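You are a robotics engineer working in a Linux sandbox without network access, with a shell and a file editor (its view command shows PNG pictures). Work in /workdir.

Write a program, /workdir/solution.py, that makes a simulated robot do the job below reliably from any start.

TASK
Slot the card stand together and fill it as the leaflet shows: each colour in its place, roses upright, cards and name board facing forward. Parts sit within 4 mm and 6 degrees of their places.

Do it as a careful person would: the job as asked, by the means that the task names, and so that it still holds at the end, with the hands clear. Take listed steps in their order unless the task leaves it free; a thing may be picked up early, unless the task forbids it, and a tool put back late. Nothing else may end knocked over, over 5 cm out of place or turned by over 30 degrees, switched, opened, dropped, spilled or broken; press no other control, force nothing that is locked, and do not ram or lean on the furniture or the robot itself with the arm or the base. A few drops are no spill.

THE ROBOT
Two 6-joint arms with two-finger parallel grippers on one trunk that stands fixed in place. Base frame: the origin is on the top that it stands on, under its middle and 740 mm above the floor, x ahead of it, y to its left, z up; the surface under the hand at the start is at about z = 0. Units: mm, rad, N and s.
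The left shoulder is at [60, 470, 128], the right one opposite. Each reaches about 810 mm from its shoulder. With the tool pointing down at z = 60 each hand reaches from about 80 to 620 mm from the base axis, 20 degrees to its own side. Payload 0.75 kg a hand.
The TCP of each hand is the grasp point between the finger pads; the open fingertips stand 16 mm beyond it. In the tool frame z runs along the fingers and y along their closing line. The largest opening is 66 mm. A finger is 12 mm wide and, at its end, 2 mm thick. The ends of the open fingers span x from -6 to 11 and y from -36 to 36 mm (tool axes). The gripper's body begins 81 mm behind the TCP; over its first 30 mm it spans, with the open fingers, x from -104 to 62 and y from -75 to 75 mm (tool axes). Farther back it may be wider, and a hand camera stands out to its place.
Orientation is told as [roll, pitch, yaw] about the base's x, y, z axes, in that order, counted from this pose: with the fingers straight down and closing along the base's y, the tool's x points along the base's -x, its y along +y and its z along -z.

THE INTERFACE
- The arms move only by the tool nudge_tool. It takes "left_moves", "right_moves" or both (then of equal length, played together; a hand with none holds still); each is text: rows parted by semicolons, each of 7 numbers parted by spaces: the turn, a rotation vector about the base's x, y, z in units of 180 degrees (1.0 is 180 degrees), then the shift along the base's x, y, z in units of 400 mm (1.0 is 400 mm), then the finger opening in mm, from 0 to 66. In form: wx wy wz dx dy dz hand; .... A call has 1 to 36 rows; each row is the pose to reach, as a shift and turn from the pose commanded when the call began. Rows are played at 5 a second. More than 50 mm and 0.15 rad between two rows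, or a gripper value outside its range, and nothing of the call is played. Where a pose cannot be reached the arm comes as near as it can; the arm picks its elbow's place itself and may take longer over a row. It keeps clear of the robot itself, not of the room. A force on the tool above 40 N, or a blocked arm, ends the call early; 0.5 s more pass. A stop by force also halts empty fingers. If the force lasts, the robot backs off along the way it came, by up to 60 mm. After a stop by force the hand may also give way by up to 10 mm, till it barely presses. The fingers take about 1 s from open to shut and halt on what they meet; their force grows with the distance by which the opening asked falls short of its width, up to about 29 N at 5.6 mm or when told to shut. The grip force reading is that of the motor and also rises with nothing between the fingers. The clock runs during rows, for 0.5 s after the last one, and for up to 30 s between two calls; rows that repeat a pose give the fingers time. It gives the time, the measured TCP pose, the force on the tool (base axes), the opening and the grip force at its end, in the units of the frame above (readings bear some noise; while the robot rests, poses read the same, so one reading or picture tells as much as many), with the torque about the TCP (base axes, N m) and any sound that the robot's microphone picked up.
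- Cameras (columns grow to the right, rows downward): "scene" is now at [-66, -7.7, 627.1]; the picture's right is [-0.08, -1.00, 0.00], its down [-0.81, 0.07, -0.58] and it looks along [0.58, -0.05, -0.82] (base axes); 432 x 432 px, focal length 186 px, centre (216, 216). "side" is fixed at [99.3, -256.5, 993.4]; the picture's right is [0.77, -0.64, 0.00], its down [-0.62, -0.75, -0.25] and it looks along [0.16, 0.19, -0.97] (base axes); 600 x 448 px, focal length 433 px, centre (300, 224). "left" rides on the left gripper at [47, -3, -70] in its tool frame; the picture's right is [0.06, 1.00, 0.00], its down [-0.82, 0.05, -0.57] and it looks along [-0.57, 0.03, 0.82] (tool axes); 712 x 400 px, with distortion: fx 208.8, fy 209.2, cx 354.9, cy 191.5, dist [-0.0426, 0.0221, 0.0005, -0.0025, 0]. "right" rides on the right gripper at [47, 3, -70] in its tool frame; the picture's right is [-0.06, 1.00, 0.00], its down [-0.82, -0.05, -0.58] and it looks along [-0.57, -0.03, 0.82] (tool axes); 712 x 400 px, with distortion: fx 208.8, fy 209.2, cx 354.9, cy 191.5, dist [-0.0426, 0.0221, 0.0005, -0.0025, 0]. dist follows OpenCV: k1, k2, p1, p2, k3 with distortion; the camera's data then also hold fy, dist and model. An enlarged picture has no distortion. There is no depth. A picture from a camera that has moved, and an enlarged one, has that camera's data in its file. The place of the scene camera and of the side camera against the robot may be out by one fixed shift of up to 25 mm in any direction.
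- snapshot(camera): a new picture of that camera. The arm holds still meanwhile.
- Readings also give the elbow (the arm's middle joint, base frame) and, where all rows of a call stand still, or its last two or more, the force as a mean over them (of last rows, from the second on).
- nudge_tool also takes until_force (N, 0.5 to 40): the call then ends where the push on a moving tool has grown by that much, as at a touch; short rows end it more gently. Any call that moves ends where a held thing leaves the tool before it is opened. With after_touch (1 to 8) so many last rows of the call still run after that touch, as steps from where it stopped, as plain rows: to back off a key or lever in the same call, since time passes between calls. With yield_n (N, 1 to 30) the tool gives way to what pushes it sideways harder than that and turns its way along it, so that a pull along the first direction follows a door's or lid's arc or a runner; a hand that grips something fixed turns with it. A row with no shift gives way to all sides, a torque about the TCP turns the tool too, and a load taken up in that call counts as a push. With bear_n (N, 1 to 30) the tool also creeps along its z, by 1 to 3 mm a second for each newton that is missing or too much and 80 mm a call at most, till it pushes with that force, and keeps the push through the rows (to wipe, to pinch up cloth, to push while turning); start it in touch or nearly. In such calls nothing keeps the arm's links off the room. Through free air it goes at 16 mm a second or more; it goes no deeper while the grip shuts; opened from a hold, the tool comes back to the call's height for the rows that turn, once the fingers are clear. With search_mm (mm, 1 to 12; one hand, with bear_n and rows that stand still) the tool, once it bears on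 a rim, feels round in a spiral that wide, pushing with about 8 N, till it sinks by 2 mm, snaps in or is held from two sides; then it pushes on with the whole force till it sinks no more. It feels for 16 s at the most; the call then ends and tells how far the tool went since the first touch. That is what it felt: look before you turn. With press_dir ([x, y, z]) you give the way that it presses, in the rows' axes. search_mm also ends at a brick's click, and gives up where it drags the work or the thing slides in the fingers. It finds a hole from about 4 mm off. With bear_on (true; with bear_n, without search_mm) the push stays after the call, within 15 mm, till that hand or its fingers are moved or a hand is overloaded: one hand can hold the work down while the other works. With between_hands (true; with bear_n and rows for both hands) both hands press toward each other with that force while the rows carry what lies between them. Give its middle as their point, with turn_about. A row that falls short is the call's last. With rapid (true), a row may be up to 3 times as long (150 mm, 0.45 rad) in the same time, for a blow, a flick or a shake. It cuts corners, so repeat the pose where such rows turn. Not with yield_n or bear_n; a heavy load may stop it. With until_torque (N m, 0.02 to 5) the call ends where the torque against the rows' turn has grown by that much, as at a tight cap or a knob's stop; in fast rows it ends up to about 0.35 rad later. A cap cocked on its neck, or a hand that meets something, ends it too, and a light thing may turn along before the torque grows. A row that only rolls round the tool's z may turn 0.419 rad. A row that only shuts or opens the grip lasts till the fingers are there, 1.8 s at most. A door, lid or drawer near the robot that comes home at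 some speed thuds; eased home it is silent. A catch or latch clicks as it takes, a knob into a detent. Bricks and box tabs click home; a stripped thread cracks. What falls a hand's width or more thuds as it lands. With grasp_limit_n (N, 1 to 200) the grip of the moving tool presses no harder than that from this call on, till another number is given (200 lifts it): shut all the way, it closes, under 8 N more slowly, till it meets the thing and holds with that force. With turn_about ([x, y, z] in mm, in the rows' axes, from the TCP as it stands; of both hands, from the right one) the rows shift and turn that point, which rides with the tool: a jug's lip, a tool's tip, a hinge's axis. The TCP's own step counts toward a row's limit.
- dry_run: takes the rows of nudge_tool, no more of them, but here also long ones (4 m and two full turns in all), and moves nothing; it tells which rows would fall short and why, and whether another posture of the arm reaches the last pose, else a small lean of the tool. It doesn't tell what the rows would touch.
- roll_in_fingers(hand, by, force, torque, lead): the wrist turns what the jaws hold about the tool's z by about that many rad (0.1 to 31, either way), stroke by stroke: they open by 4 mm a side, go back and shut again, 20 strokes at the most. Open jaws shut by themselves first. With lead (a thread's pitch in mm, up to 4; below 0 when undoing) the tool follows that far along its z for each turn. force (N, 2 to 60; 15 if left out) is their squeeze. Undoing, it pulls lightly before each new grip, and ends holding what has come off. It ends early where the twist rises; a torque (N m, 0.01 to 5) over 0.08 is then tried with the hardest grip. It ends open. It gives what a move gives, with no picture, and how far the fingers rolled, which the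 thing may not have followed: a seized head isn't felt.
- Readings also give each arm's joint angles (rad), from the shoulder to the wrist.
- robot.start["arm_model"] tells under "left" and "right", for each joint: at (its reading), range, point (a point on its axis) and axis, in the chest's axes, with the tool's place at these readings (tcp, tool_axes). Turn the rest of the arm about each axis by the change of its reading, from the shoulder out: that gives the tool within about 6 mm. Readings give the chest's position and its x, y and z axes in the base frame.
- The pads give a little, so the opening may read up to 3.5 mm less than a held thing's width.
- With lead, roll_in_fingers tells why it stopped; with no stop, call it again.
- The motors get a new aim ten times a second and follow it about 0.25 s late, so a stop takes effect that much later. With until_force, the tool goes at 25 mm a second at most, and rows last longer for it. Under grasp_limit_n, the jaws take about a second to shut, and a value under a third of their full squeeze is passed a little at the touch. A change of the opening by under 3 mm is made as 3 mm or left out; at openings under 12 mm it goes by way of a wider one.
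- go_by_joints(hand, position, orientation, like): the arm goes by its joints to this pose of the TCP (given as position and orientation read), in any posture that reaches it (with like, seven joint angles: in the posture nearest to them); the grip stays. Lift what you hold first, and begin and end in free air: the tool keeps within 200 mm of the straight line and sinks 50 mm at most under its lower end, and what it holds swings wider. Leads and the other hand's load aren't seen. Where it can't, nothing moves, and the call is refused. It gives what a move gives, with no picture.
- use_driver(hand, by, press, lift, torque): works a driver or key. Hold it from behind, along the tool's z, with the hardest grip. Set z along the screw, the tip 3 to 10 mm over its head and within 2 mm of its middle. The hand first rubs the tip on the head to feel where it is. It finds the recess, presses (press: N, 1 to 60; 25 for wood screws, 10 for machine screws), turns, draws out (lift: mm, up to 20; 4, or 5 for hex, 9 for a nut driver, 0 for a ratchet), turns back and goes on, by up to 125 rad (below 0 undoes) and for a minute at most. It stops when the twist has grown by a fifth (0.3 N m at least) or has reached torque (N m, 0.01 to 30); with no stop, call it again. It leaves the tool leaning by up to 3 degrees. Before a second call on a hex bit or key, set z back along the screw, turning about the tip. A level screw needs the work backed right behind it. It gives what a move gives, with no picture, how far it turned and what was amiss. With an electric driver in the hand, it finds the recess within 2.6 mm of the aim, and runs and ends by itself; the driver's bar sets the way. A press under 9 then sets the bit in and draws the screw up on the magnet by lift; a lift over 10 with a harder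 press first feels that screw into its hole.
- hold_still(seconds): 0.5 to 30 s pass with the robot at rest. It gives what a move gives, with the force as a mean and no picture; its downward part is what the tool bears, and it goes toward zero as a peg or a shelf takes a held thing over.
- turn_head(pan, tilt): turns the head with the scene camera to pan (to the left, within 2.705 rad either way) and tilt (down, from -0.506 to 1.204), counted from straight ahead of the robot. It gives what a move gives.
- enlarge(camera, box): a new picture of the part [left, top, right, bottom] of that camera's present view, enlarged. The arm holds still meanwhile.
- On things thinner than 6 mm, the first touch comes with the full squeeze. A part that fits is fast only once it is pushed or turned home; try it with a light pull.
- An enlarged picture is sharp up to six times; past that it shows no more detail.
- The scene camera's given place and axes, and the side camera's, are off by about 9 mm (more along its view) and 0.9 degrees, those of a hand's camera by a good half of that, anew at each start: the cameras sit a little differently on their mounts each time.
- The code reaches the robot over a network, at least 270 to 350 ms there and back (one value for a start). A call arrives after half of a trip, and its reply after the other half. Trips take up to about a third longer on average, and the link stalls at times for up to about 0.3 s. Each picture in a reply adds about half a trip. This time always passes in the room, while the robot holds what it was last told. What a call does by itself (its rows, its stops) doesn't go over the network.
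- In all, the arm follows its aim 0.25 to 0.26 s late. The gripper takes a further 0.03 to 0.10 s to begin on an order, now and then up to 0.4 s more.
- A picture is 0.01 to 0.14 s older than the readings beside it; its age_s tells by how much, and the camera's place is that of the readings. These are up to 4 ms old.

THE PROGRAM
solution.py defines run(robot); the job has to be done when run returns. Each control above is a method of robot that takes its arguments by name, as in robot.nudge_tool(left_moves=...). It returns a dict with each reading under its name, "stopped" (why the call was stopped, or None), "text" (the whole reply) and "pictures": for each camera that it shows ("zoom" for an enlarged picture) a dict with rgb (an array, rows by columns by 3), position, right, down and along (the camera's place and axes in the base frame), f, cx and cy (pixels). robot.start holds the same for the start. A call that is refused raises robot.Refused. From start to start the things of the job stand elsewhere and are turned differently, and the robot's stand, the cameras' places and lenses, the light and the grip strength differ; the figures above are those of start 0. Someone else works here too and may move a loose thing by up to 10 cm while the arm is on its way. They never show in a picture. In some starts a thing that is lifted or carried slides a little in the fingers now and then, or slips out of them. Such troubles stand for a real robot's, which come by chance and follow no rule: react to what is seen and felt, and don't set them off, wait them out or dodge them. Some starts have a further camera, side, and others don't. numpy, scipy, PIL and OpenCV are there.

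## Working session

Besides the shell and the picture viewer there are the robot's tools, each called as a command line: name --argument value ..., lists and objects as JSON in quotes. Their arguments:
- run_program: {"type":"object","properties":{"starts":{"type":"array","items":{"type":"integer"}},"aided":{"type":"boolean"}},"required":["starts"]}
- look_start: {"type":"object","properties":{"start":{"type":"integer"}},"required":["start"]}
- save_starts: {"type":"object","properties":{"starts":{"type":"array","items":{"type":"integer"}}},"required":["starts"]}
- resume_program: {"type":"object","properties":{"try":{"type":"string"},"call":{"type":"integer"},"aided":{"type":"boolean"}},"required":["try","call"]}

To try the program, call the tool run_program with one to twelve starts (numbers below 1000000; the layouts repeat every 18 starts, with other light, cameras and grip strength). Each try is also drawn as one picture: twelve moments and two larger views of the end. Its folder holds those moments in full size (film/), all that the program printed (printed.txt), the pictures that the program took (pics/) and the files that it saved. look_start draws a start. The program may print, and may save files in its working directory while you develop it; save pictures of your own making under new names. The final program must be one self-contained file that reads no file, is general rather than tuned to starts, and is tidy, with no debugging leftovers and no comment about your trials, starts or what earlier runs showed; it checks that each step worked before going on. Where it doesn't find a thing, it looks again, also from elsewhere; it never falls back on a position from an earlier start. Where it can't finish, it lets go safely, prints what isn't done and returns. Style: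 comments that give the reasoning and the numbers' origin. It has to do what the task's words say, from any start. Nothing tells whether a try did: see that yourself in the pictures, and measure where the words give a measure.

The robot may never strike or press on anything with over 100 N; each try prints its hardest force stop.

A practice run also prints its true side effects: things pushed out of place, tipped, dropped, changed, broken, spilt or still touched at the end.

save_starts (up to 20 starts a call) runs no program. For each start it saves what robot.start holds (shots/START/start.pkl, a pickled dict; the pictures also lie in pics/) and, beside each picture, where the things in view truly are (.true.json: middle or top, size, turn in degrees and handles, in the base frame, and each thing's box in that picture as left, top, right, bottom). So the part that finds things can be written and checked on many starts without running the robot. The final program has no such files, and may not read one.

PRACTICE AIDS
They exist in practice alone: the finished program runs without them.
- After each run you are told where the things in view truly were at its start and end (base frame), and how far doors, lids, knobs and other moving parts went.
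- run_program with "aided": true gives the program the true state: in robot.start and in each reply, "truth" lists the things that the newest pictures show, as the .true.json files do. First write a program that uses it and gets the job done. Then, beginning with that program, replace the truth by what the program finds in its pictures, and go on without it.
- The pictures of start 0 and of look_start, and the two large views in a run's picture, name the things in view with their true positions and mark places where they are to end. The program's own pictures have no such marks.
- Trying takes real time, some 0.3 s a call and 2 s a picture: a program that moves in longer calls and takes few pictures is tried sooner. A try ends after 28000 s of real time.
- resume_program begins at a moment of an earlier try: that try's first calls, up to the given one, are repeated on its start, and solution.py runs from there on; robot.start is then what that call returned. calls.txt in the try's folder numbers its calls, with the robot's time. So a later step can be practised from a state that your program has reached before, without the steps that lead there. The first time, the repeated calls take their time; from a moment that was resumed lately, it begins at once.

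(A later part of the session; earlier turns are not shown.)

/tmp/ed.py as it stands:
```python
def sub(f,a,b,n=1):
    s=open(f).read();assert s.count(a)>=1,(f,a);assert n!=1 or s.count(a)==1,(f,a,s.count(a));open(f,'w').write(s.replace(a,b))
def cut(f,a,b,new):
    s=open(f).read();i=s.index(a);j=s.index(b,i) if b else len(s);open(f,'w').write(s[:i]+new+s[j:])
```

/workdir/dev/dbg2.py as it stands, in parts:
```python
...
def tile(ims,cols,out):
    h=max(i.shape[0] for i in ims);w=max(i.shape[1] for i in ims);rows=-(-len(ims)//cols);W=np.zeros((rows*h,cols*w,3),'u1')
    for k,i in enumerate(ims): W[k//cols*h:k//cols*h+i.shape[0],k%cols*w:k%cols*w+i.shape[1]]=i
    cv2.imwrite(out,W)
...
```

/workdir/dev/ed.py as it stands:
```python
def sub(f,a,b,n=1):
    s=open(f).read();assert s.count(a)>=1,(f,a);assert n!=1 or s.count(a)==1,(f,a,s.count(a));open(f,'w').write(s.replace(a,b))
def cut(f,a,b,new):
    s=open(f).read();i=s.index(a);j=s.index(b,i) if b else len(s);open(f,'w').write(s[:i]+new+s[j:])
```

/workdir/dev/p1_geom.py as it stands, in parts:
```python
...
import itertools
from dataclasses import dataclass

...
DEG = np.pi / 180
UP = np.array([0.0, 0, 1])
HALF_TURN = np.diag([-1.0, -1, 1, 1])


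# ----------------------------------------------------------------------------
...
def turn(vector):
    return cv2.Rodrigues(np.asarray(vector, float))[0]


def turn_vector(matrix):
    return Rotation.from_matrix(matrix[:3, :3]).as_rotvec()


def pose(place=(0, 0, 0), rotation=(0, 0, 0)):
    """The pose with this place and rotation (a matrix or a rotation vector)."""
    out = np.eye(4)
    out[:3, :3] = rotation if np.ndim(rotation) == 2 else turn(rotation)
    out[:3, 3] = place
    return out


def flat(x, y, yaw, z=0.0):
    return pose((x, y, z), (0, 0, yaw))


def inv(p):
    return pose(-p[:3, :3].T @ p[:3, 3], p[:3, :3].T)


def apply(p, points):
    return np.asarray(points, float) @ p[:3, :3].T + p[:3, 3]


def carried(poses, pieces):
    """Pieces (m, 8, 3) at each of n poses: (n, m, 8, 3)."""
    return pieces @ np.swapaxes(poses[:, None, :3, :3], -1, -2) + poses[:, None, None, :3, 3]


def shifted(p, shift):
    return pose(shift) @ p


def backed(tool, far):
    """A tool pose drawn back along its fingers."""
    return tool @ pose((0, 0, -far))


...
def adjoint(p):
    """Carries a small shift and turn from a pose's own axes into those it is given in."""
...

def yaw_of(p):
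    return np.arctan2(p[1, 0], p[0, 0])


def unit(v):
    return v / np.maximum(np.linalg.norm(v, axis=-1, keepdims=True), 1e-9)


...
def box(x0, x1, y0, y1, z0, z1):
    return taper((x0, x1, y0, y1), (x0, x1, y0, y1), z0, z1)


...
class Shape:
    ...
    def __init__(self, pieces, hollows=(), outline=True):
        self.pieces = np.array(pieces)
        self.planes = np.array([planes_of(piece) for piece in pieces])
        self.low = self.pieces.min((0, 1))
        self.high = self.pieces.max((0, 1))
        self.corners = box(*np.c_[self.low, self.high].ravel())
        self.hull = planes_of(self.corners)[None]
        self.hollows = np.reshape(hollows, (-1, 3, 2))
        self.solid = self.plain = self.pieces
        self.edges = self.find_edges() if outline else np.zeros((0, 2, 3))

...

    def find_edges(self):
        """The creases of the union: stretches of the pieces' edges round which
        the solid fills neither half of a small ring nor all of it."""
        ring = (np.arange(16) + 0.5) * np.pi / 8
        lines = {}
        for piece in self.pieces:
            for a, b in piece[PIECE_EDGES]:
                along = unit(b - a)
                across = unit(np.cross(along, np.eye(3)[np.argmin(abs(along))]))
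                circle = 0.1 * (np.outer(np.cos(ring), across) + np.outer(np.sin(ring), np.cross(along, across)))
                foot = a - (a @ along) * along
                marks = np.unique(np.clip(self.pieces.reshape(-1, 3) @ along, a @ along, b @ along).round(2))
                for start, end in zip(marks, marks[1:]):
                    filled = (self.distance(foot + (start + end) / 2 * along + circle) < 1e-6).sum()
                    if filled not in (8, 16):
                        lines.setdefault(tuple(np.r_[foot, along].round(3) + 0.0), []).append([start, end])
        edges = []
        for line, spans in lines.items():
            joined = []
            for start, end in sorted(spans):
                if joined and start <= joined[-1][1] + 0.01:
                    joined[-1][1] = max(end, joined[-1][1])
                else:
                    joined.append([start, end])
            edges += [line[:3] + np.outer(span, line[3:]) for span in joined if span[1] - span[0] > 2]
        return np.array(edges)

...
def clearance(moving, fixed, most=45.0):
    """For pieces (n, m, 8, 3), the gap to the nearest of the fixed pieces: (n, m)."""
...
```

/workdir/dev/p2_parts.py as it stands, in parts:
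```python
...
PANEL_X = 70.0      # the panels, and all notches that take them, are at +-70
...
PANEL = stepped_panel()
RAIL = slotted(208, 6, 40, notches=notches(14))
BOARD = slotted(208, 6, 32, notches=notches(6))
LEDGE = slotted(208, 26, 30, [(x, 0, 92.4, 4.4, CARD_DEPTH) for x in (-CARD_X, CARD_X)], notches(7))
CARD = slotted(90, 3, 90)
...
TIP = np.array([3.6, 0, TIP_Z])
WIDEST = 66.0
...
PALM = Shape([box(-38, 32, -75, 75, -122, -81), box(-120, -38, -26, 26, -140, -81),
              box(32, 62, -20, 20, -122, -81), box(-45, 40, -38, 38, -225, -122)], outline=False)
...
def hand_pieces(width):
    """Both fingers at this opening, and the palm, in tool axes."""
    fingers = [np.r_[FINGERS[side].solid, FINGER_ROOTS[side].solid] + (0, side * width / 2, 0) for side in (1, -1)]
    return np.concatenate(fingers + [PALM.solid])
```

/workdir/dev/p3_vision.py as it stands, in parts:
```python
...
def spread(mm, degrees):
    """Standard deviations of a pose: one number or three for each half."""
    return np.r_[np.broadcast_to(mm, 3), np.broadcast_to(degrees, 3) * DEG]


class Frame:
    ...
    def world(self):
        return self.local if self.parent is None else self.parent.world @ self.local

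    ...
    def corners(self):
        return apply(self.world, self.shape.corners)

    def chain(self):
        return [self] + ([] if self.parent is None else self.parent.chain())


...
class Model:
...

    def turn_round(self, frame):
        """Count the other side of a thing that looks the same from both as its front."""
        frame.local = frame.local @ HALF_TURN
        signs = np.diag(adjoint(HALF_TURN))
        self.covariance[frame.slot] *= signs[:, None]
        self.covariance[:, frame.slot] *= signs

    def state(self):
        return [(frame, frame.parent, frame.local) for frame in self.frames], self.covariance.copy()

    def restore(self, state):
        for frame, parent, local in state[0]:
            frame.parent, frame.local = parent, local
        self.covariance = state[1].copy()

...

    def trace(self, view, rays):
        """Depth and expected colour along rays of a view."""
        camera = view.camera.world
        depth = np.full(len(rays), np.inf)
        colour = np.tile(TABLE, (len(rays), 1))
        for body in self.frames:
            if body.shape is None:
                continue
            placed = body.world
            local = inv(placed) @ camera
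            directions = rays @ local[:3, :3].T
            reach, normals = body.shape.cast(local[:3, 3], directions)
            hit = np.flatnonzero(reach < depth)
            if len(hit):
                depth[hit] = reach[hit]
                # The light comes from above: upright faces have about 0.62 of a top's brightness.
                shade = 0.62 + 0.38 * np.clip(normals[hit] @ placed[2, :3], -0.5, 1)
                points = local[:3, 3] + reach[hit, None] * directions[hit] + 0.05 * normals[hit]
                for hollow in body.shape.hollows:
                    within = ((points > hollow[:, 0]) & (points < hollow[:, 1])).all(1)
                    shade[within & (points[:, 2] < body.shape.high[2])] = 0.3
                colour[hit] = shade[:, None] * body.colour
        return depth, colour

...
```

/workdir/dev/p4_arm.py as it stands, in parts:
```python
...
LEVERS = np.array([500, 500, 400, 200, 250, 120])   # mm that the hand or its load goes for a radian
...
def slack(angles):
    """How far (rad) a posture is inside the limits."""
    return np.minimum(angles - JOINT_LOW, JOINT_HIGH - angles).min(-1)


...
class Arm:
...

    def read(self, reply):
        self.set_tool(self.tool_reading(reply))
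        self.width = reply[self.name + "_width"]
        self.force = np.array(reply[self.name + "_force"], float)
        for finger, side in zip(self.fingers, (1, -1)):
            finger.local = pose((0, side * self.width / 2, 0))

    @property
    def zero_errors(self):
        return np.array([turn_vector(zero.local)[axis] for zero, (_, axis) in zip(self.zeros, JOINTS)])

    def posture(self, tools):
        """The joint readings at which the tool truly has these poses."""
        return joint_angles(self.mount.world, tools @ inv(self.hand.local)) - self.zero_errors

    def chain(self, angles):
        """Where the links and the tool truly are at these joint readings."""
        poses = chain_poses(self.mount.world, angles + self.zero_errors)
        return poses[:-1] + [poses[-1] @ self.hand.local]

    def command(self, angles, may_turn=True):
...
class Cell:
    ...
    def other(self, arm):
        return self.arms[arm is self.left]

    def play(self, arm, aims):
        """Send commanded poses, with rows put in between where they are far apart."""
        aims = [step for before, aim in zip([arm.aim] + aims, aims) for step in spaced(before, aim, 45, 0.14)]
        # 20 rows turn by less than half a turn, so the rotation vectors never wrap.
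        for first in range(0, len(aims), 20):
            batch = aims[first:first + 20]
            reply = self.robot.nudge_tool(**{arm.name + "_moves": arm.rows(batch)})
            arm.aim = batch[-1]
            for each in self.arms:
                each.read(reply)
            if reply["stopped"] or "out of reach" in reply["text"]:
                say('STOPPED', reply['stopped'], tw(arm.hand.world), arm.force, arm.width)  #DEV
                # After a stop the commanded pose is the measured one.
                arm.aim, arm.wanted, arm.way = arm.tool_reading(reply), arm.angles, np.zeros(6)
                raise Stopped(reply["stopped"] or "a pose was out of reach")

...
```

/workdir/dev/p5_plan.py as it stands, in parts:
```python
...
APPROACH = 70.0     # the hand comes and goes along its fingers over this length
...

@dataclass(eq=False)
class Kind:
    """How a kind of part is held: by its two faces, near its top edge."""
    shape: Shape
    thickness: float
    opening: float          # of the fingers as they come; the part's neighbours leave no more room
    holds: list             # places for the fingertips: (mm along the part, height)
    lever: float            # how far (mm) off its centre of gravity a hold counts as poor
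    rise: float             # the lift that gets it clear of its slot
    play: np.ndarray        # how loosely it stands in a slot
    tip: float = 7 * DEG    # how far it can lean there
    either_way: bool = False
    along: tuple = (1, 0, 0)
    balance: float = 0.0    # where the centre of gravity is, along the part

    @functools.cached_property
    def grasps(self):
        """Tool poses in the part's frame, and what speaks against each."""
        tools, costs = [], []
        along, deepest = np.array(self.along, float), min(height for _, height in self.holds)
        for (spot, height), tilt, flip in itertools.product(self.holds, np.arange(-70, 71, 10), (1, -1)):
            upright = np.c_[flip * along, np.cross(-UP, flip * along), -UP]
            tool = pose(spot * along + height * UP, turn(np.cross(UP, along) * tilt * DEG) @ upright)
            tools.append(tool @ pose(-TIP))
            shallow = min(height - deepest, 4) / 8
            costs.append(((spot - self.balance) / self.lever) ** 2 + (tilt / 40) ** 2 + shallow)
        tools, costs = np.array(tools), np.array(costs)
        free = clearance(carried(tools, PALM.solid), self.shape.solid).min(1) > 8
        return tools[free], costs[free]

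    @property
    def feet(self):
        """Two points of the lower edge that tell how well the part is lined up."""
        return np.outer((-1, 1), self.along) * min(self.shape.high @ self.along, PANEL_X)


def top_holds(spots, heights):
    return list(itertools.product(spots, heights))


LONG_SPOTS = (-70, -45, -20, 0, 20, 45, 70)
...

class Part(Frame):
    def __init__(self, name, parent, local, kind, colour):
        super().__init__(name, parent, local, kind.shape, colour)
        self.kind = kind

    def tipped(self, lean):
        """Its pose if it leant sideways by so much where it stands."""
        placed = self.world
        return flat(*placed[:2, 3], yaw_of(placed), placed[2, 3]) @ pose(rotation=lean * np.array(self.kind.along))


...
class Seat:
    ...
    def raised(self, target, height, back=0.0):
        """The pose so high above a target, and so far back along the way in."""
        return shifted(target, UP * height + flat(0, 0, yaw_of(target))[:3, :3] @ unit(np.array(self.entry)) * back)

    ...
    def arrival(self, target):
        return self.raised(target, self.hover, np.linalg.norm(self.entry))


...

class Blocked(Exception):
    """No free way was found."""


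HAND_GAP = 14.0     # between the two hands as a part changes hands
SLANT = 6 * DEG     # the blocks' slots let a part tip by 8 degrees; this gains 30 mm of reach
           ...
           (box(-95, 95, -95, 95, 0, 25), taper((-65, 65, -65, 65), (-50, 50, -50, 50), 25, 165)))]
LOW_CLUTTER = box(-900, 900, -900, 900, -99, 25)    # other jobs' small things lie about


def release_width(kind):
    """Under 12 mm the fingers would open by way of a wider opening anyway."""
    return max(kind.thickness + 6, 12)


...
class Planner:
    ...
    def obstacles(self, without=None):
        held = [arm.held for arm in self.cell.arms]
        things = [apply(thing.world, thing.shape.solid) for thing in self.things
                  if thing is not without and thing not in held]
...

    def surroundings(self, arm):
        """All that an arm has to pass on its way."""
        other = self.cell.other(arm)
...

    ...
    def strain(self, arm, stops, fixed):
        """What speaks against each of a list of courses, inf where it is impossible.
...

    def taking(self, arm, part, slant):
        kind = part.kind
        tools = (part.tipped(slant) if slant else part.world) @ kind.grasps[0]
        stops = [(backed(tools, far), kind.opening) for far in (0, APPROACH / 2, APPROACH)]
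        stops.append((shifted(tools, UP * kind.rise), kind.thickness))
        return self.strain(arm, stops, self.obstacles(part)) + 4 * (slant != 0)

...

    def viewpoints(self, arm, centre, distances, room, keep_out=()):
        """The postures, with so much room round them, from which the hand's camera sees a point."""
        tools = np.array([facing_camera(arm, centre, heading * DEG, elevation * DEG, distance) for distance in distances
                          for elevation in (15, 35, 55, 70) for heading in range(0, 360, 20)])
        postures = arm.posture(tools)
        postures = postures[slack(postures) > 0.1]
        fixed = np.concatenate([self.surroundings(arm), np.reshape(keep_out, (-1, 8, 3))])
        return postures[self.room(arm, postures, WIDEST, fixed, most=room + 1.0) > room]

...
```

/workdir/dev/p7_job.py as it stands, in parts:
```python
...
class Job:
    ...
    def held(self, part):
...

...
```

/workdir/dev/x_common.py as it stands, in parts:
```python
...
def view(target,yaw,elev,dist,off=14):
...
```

```bash
cd /workdir/dev; cp -r /workdir/dev /workdir/bak/dev_run020; cat > /tmp/e.py <<'E'
from ed import *
# ---------------- geometry
sub('p1_geom.py','''HALF_TURN = np.diag([-1.0, -1, 1, 1])
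''','''HALF_TURN = np.diag([-1.0, -1, 1, 1])
ANY_TURNS = Rotation.random(500, random_state=0).as_matrix()
''')
sub('p1_geom.py','''def flat(x, y, yaw, z=0.0):''','''def poses_about(pivot, rotations, places):
    """A stack of poses with these rotations that put a point of the posed thing at these places."""
    out = np.tile(np.eye(4), (len(rotations), 1, 1))
    out[:, :3, :3], out[:, :3, 3] = rotations, places - rotations @ pivot
    return out


def all_poses(pivot, rotations, places):
    """The same, for every rotation at every place."""
    return poses_about(pivot, np.repeat(rotations, len(places), axis=0), np.tile(places, (len(rotations), 1)))


def flat(x, y, yaw, z=0.0):''')
sub('p1_geom.py','''def yaw_of(p):''','''def angle_between(a, b):
    return np.linalg.norm(turn_vector(inv(a) @ b))


def yaw_of(p):''')
sub('p1_geom.py','''        self.corners = box(*np.c_[self.low, self.high].ravel())
''','''        self.middle = (self.low + self.high) / 2
        self.corners = box(*np.c_[self.low, self.high].ravel())
''')
sub('p1_geom.py','''    def find_edges(self):''','''    @functools.cached_property
    def symmetries(self):
        """The turns about its middle that leave it about the same box to look at."""
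        size, turns = self.high - self.low, Rotation.create_group("O").as_matrix().round()
        return poses_about(self.middle, turns[abs(abs(turns) @ size - size).max(1) < 5], self.middle)

    def find_edges(self):''')
# ---------------- model
cut('p3_vision.py','    def turn_round(','    def state(','''    def turn_round(self, frame, by=HALF_TURN):
        """Count another side of a thing that looks the same from both as its front."""
        frame.local = frame.local @ by
        change = adjoint(inv(by))
        self.covariance[frame.slot] = change @ self.covariance[frame.slot]
        self.covariance[:, frame.slot] = self.covariance[:, frame.slot] @ change.T

    def best_of(self, trials, enough=np.inf):
        """Run trials, each from the present state, until one scores enough, and keep the state
        that the best one leaves. A trial is a function that gives its score."""
        before = self.state()
        best = -np.inf, before
        for trial in trials:
            self.restore(before)
            best = max(best, (trial(), self.state()), key=lambda result: result[0])
            if best[0] > enough:
                break
        self.restore(best[1])
        return best[0]

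''')
sub('p3_vision.py','''    def trace(self, view, rays):
        """Depth and expected colour along rays of a view."""''','''    def trace(self, view, rays, shading=0.38):
        """Depth and expected colour along rays of a view. The light comes from above:
        upright faces are darker than tops by about this share."""''')
sub('p3_vision.py','''                # The light comes from above: upright faces have about 0.62 of a top's brightness.
                shade = 0.62 + 0.38 * np.clip(normals[hit] @ placed[2, :3], -0.5, 1)
''','''                shade = 1 - shading * (1 - np.clip(normals[hit] @ placed[2, :3], -0.5, 1))
''')
sub('p3_vision.py','''    def chain(self):
        return [self]''','''    @property
    def middle(self):
        return apply(self.world, self.shape.middle)

    def chain(self):
        return [self]''')
E
python3 /tmp/e.py
cat > /tmp/e.py <<'E'
from ed import *
cut('p5_plan.py','@dataclass(eq=False)\nclass Kind','class Part(','''@dataclass
class Grasp:
    """A way to hold a part, or a stack of them that differ in the tool's pose."""
    tool: np.ndarray    # in the part's frame
    cost: np.ndarray    # what speaks against it
    width: float        # of the part between the fingers
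    opening: float      # of the fingers as they come
    slant: float = 0.0  # the grasp tips a standing part over sideways by this much

    def __getitem__(self, rows):
        return replace(self, tool=self.tool[rows], cost=self.cost[rows])

    def on(self, part):
        return (part.tipped(self.slant) if self.slant else part.world) @ self.tool


@dataclass(eq=False)
class Kind:
    """How a kind of part is held. To be put in, it is held by its two faces, from above."""
    shape: Shape
    thickness: float
    opening: float          # of the fingers as they come; the part's neighbours leave no more room
    holds: list             # places for the fingertips: (mm along the part, height)
    lower_holds: list       # further places, for a part that has fallen
    pinches: list           # where a part that lies flat can be held by its edges: (axis, width, middle)
    lever: float            # how far (mm) off its centre of gravity a hold counts as poor
    rise: float             # the lift that gets it clear of its slot
    play: np.ndarray        # how loosely it stands in a slot
    tip: float = 7 * DEG    # how far it can lean there
    either_way: bool = False
    along: tuple = (1, 0, 0)
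    balance: float = 0.0    # where the centre of gravity is, along the part

    def usable(self, tools, costs, width):
        """Those of these grasps at which the open hand is clear of the part."""
        opening = min(width + self.opening - self.thickness, WIDEST)
        free = clearance(carried(np.array(tools), hand_pieces(opening)), self.shape.solid)
        return Grasp(np.array(tools), np.array(costs), width, opening)[
            (free.min(1) > 1) & (free[:, -len(PALM.solid):].min(1) > 8)]

    @functools.cached_property
    def grasps(self):
        """The usual grasps."""
        tools, costs = [], []
        along, deepest = np.array(self.along, float), min(height for _, height in self.holds)
        for (spot, height), tilt, flip in itertools.product(self.holds, np.arange(-70, 71, 10), (1, -1)):
            upright = np.c_[flip * along, np.cross(-UP, flip * along), -UP]
            tool = pose(spot * along + height * UP, turn(np.cross(UP, along) * tilt * DEG) @ upright)
            tools.append(tool @ pose(-TIP))
            shallow = min(height - deepest, 4) / 8
            costs.append(((spot - self.balance) / self.lever) ** 2 + (tilt / 40) ** 2 + shallow)
        return self.usable(tools, costs, self.thickness)

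    def all_round(self, closing, width, middles, depths):
        """Grasps that close along an axis and come from every side, to so far past some points."""
        tools, costs = [], []
        for middle, angle, flip, depth in itertools.product(middles, np.arange(0, 360, 15), (1, -1), depths):
            approach = turn(closing * angle * DEG) @ np.roll(closing, 1)
            axes = np.c_[np.cross(flip * closing, approach), flip * closing, approach]
            tools.append(pose(middle + depth * approach, axes) @ pose(-TIP))
            costs.append(((middle @ self.along - self.balance) / self.lever) ** 2 + (max(depths) - depth) / 2)
        return self.usable(tools, costs, width)

    @functools.cached_property
    def face_grasps(self):
        middles = [spot * np.array(self.along) + height * UP for spot, height in self.holds + self.lower_holds]
        return self.all_round(abs(np.cross(UP, self.along)), self.thickness, middles, [0])

    @functools.cached_property
    def edge_grasps(self):
        """The fingertips reach down a 6 mm edge as far as the table lets them."""
        return [self.all_round(np.eye(3)[axis], width, [np.array(middle)], (2.6, 1.3, 0))
                for axis, width, middle in self.pinches]

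    def is_usual(self, tool):
        return abs(tool[:3, 1] @ np.cross(UP, self.along)) > 0.95 and tool[2, 2] < -0.25 and (
            apply(tool, TIP)[2] > min(height for _, height in self.holds) - 8)

    @property
    def feet(self):
        """Two points of the lower edge that tell how well the part is lined up."""
        return np.outer((-1, 1), self.along) * min(self.shape.high @ self.along, PANEL_X)


def crosspiece(shape, opening, hold, lever, play, **rest):
    """The kind of a long part, which is held at one height."""
    _, thickness, height = shape.high - shape.low
    spots = (-70, -45, -20, 0, 20, 45, 70)
    return Kind(shape, thickness, opening, [(spot, hold) for spot in spots], [(spot, 14) for spot in spots[1:-1]],
                [(2, height, (spot, 0, height / 2)) for spot in spots[1:-1]], lever, 60, play, **rest)


LONG_PLAY = spread((1.5, 0.4, 0), (1, 0, 0.3))
RAIL_KIND = crosspiece(RAIL, 22, 26, 35, LONG_PLAY, either_way=True)
BOARD_KIND = crosspiece(BOARD, 22, 24, 35, LONG_PLAY)
LEDGE_KIND = crosspiece(LEDGE, 44, 21, 28, LONG_PLAY / 2, tip=0, either_way=True)
PANEL_KIND = Kind(PANEL, 6, 26, [(20, 62), (-5, 40), (52, 85), (-35, 22)], [(-15, 13), (20, 13), (55, 15), (57, 50)],
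                  [(2, 54, (0, -4, 27)), (2, 24, (0, -36, 12)), (1, 27.6, (0, 56.2, 97))],
                  35, 45, spread((0.4, 1, 0), (0, 1.5, 0.3)), along=(0, 1, 0), balance=20)
CARD_KIND = Kind(CARD, 3, 24, list(itertools.product((-34, -17, 0, 17, 34), (77, 81))),
                 [(-34, 45), (34, 45), (-34, 11), (0, 11), (34, 11)], [],
                 60, 45, spread((1, 0.5, 0), (3, 0, 0.3)), tip=4 * DEG)


''')
sub('p1_geom.py','from dataclasses import dataclass','from dataclasses import dataclass, replace')
sub('p5_plan.py','''        self.kind = kind

''','''        self.kind = kind
        self.fallen = False     # if so, it may be any way round

''')
cut('p5_plan.py','@dataclass\nclass Plan','class Blocked','''@dataclass
class Plan:
    cost: float
    part: Part
    arm: Arm
    grasp: Grasp
    turned: bool                    # whether the part goes into its seat back to front
    regrasp: Grasp = None           # the other hand's grasp, where the first cannot reach the seat
    meeting: np.ndarray = None      # the part's pose as it changes hands
    final: bool = True              # if not, it has to change hands again


''')
sub('p5_plan.py','''def release_width(kind):
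    """Under 12 mm the fingers would open by way of a wider opening anyway."""
    return max(kind.thickness + 6, 12)''','''def release_width(width):
    """Under 12 mm the fingers would open by way of a wider opening anyway."""
    return max(width + 6, 12)''')
cut('p5_plan.py','    def taking(','    def viewpoints(','''    def taking(self, arm, part, grasps):
        """The strain for each grasp. The fingertips may just touch what a fallen part lies on."""
        tools = grasps.on(part)
        stops = [(backed(tools, far), grasps.opening) for far in (1.5 * part.fallen, APPROACH / 2, APPROACH)]
        stops.append((shifted(tools, UP * part.kind.rise), grasps.width))
        return self.strain(arm, stops, self.obstacles(part)) + grasps.cost + 4 * (grasps.slant != 0)

    def placing(self, arm, part, grasps, seat, target):
        """The strain for each grasp: one row, and a second where the part may go in back to front."""
        rows = []
        for facing in (np.eye(4), HALF_TURN)[:1 + part.kind.either_way]:
            tools = seat.raised(target, seat.early) @ facing @ grasps.tool
            stops = [(tools, grasps.width), (seat.arrival(target) @ facing @ grasps.tool, grasps.width)]
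            stops += [(backed(tools, far), release_width(grasps.width)) for far in (20, APPROACH)]
            rows.append(self.strain(arm, stops, self.obstacles(part)))
        return np.array(rows)

    def choose(self, seat, target, parts):
        """The best way to bring one of the parts to a seat: with one hand if that is possible."""
        kind, holder = parts[0].kind, self.cell.holder
        places = {arm: self.placing(arm, parts[0], kind.grasps, seat, target) for arm in self.cell.arms}
        if holder:
            grasps = Grasp(inv(holder.held.local)[None], np.zeros(1), holder.width, release_width(holder.width))
            place = self.placing(holder, holder.held, grasps, seat, target)
            options = [(holder, holder.held, grasps, grasps.cost, place + (0 if kind.is_usual(grasps.tool[0]) else np.inf))]
        else:
            options = [(arm, part, grasps, self.taking(arm, part, grasps), places[arm])
                       for arm in self.cell.arms for part in parts
                       for grasps in (replace(kind.grasps, slant=slant) for slant in (0, SLANT, -SLANT))]
        plans = []
        for arm, part, grasps, take, place in options:
            facing, index = np.unravel_index((take + place).argmin(), place.shape)
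            plans.append(Plan((take + place).min(), part, arm, grasps[index], facing == 1))
        best = min(plans, key=lambda plan: plan.cost)
        for arm, part, grasps, take, _ in options:
            if best.cost > 6:
                best = self.hand_over(arm, part, replace(grasps, cost=take), kind.grasps,
                                      places[self.cell.other(arm)], best.cost) or best
        if holder and np.isinf(best.cost):
            # A hold from below or from the side leaves the top edge free for the next hand.
            aside = kind.face_grasps[[not kind.is_usual(tool) for tool in kind.face_grasps.tool]]
            best = self.hand_over(holder, holder.held, grasps, aside, 1 - aside.tool[None, :, 2, 2], np.inf) or best
            best.final = False
        if np.isinf(best.cost):
            raise Blocked("no grasp reaches both the part and its place")
        return best

    def hand_over(self, arm, part, firsts, seconds, place, most):
        """The best plan, if any costs less than so much, with a pair of grasps that leave room for both hands."""
        then = seconds.cost + place.min(0) + 3
        pairs = []
        for first in np.argsort(firsts.cost)[:40]:
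            rows = np.flatnonzero(firsts.cost[first] + then < most)
            if len(rows):
                free = clearance(carried(seconds.tool[rows], hand_pieces(seconds.opening)),
                                 apply(firsts.tool[first], hand_pieces(firsts.opening)), HAND_GAP + 1).min(1)
                pairs += [(firsts.cost[first] + then[row], first, row) for row in rows[free > HAND_GAP]]
        for cost, first, second in sorted(pairs)[:25]:
            meeting = self.meeting(arm, part, firsts[first], seconds[second])
            if meeting is not None:
                return Plan(cost, part, arm, firsts[first], place[:, second].argmin() == 1, seconds[second], meeting)
        return None

    def meeting(self, giver, part, give, take):
        """A pose in mid-air, as low and as upright as may be, at which both hands can hold the part."""
        taker, kind = self.cell.other(giver), part.kind
        turns = np.array([turn(UP * yaw * DEG) @ turn(np.cross(UP, kind.along) * roll * DEG)
                          for yaw in np.arange(0, 360, 30) for roll in (-20, 0, 20)])
        poses = all_poses(kind.shape.middle, np.r_[turns, ANY_TURNS] if giver.held else turns, MID_AIR)
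        costs = poses[:, :3, :3][:, 2] @ kind.shape.middle / 150 + poses[:, 2, 3] / 150
        costs += np.minimum(8 * (1 - poses[:, 2, 2]), 1.5)
        fixed = np.concatenate([self.obstacles(part), [LOW_CLUTTER]])
        courses = [(arm, arm.posture(backed(poses @ grasp.tool, far)), grasp.opening)
                   for arm, grasp in ((giver, give), (taker, take)) for far in (0, APPROACH)]
        spare = np.min([slack(postures) for _, postures, _ in courses], axis=0)
        costs += np.where(spare > 0.05, (np.maximum(0.35 - spare, 0) / 0.2) ** 2, np.inf)
        rows = np.argsort(costs)[:min(np.isfinite(costs).sum(), 120)]
        rows = rows[clearance(carried(poses[rows], kind.shape.solid), fixed).min(1) > 25]
        for arm, postures, opening in courses:
            rows = rows[self.room(arm, postures[rows], opening, fixed) > 20]
        for row in rows:
            bulk = giver.bulk(courses[0][1][row][None], give.opening)[0]
            if self.room(taker, courses[2][1][row][None], take.opening, bulk)[0] > HAND_GAP - 5:
                return poses[row]
        return None

    def rescue(self, part):
        """The arm and the grasp that best pick up a fallen part; a usual grasp saves a change of hands."""
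        kind = part.kind
        ways = [(self.taking(arm, part, grasps) + extra, arm, grasps) for arm in self.cell.arms for extra, grasps in
                [(0, kind.grasps), (1.5, kind.face_grasps), *((2, grasps) for grasps in kind.edge_grasps)]]
        costs, arm, grasps = min(ways, key=lambda way: way[0].min())
        if np.isinf(costs.min()):
            raise Blocked(f"the fingers cannot get at the {part.name}")
        return arm, grasps[costs.argmin()]

    def display(self, arm, side):
        """A posture that turns the front (side -1) or the back of the held part to the scene camera."""
        part = arm.held
        poses = all_poses(part.shape.middle, ANY_TURNS, MID_AIR)
        tools = poses @ inv(part.local)
        postures = arm.posture(tools)
        sight = unit(self.cell.scene.world[:3, 3] - poses[:, :3, 3])
        facing = side * (poses[:, :3, :3] @ np.cross(UP, part.kind.along) * sight).sum(1)
        # The hand is to stay behind the part.
        costs = np.linalg.norm((postures - arm.wanted) * LEVERS, axis=1) / 1500 - facing - (tools[:, :3, 2] * sight).sum(1) / 3
        rows = np.flatnonzero((slack(postures) > 0.2) & (facing > 0.7))
        rows = rows[np.argsort(costs[rows])[:150]]
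        rows = rows[self.room(arm, postures[rows], arm.width, self.surroundings(arm), arm.load) > 20]
        if not len(rows):
            raise Blocked(f"no room to look at the {part.name}")
        return postures[rows[0]]

    def free_spot(self, arm):
        """A tool pose that puts the held part down on the table, squarely and close to this job's things."""
        part = arm.held
        turns = Rotation.create_group("O").as_matrix()
        square = turns[(turns @ part.local[2, :3])[:, 2].argmin()]
        turns = np.array([turn(UP * yaw * DEG) @ square for yaw in range(0, 360, 30)])
        height = abs(square[2]) @ (part.shape.high - part.shape.low) / 2 + 2
        poses = all_poses(part.shape.middle, turns, np.mgrid[80:500:30, -300:301:30, height:height + 1].reshape(3, -1).T)
        tools, fixed = poses @ inv(part.local), self.obstacles()
        poses = poses[slack(arm.posture(tools)) > 0.2]
        room = clearance(carried(poses, part.shape.corners[None]), fixed[1:], 70.0)[:, 0]
        tools = poses[np.argsort(-room)[:200]] @ inv(part.local)
        costs = self.strain(arm, [(backed(tools, far), release_width(arm.width)) for far in (2, APPROACH)], fixed)
        if np.isinf(costs).all():
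            raise Blocked(f"no room to put the {part.name} down")
        return tools[(costs + np.arange(len(costs)) / 100).argmin()]

''')
sub('p5_plan.py','''LOW_CLUTTER = box(''','''MID_AIR = np.array(list(itertools.product((140, 210, 280, 350, 420), (-110, 0, 110), (110, 170, 230, 290))))
LOW_CLUTTER = box(''')
sub('p4_arm.py','''    def play(self, arm, aims):''','''    @property
    def holder(self):
        return next((arm for arm in self.arms if arm.held), None)

    def play(self, arm, aims):''')
E
python3 /tmp/e.py
```

```text
(no output)
```

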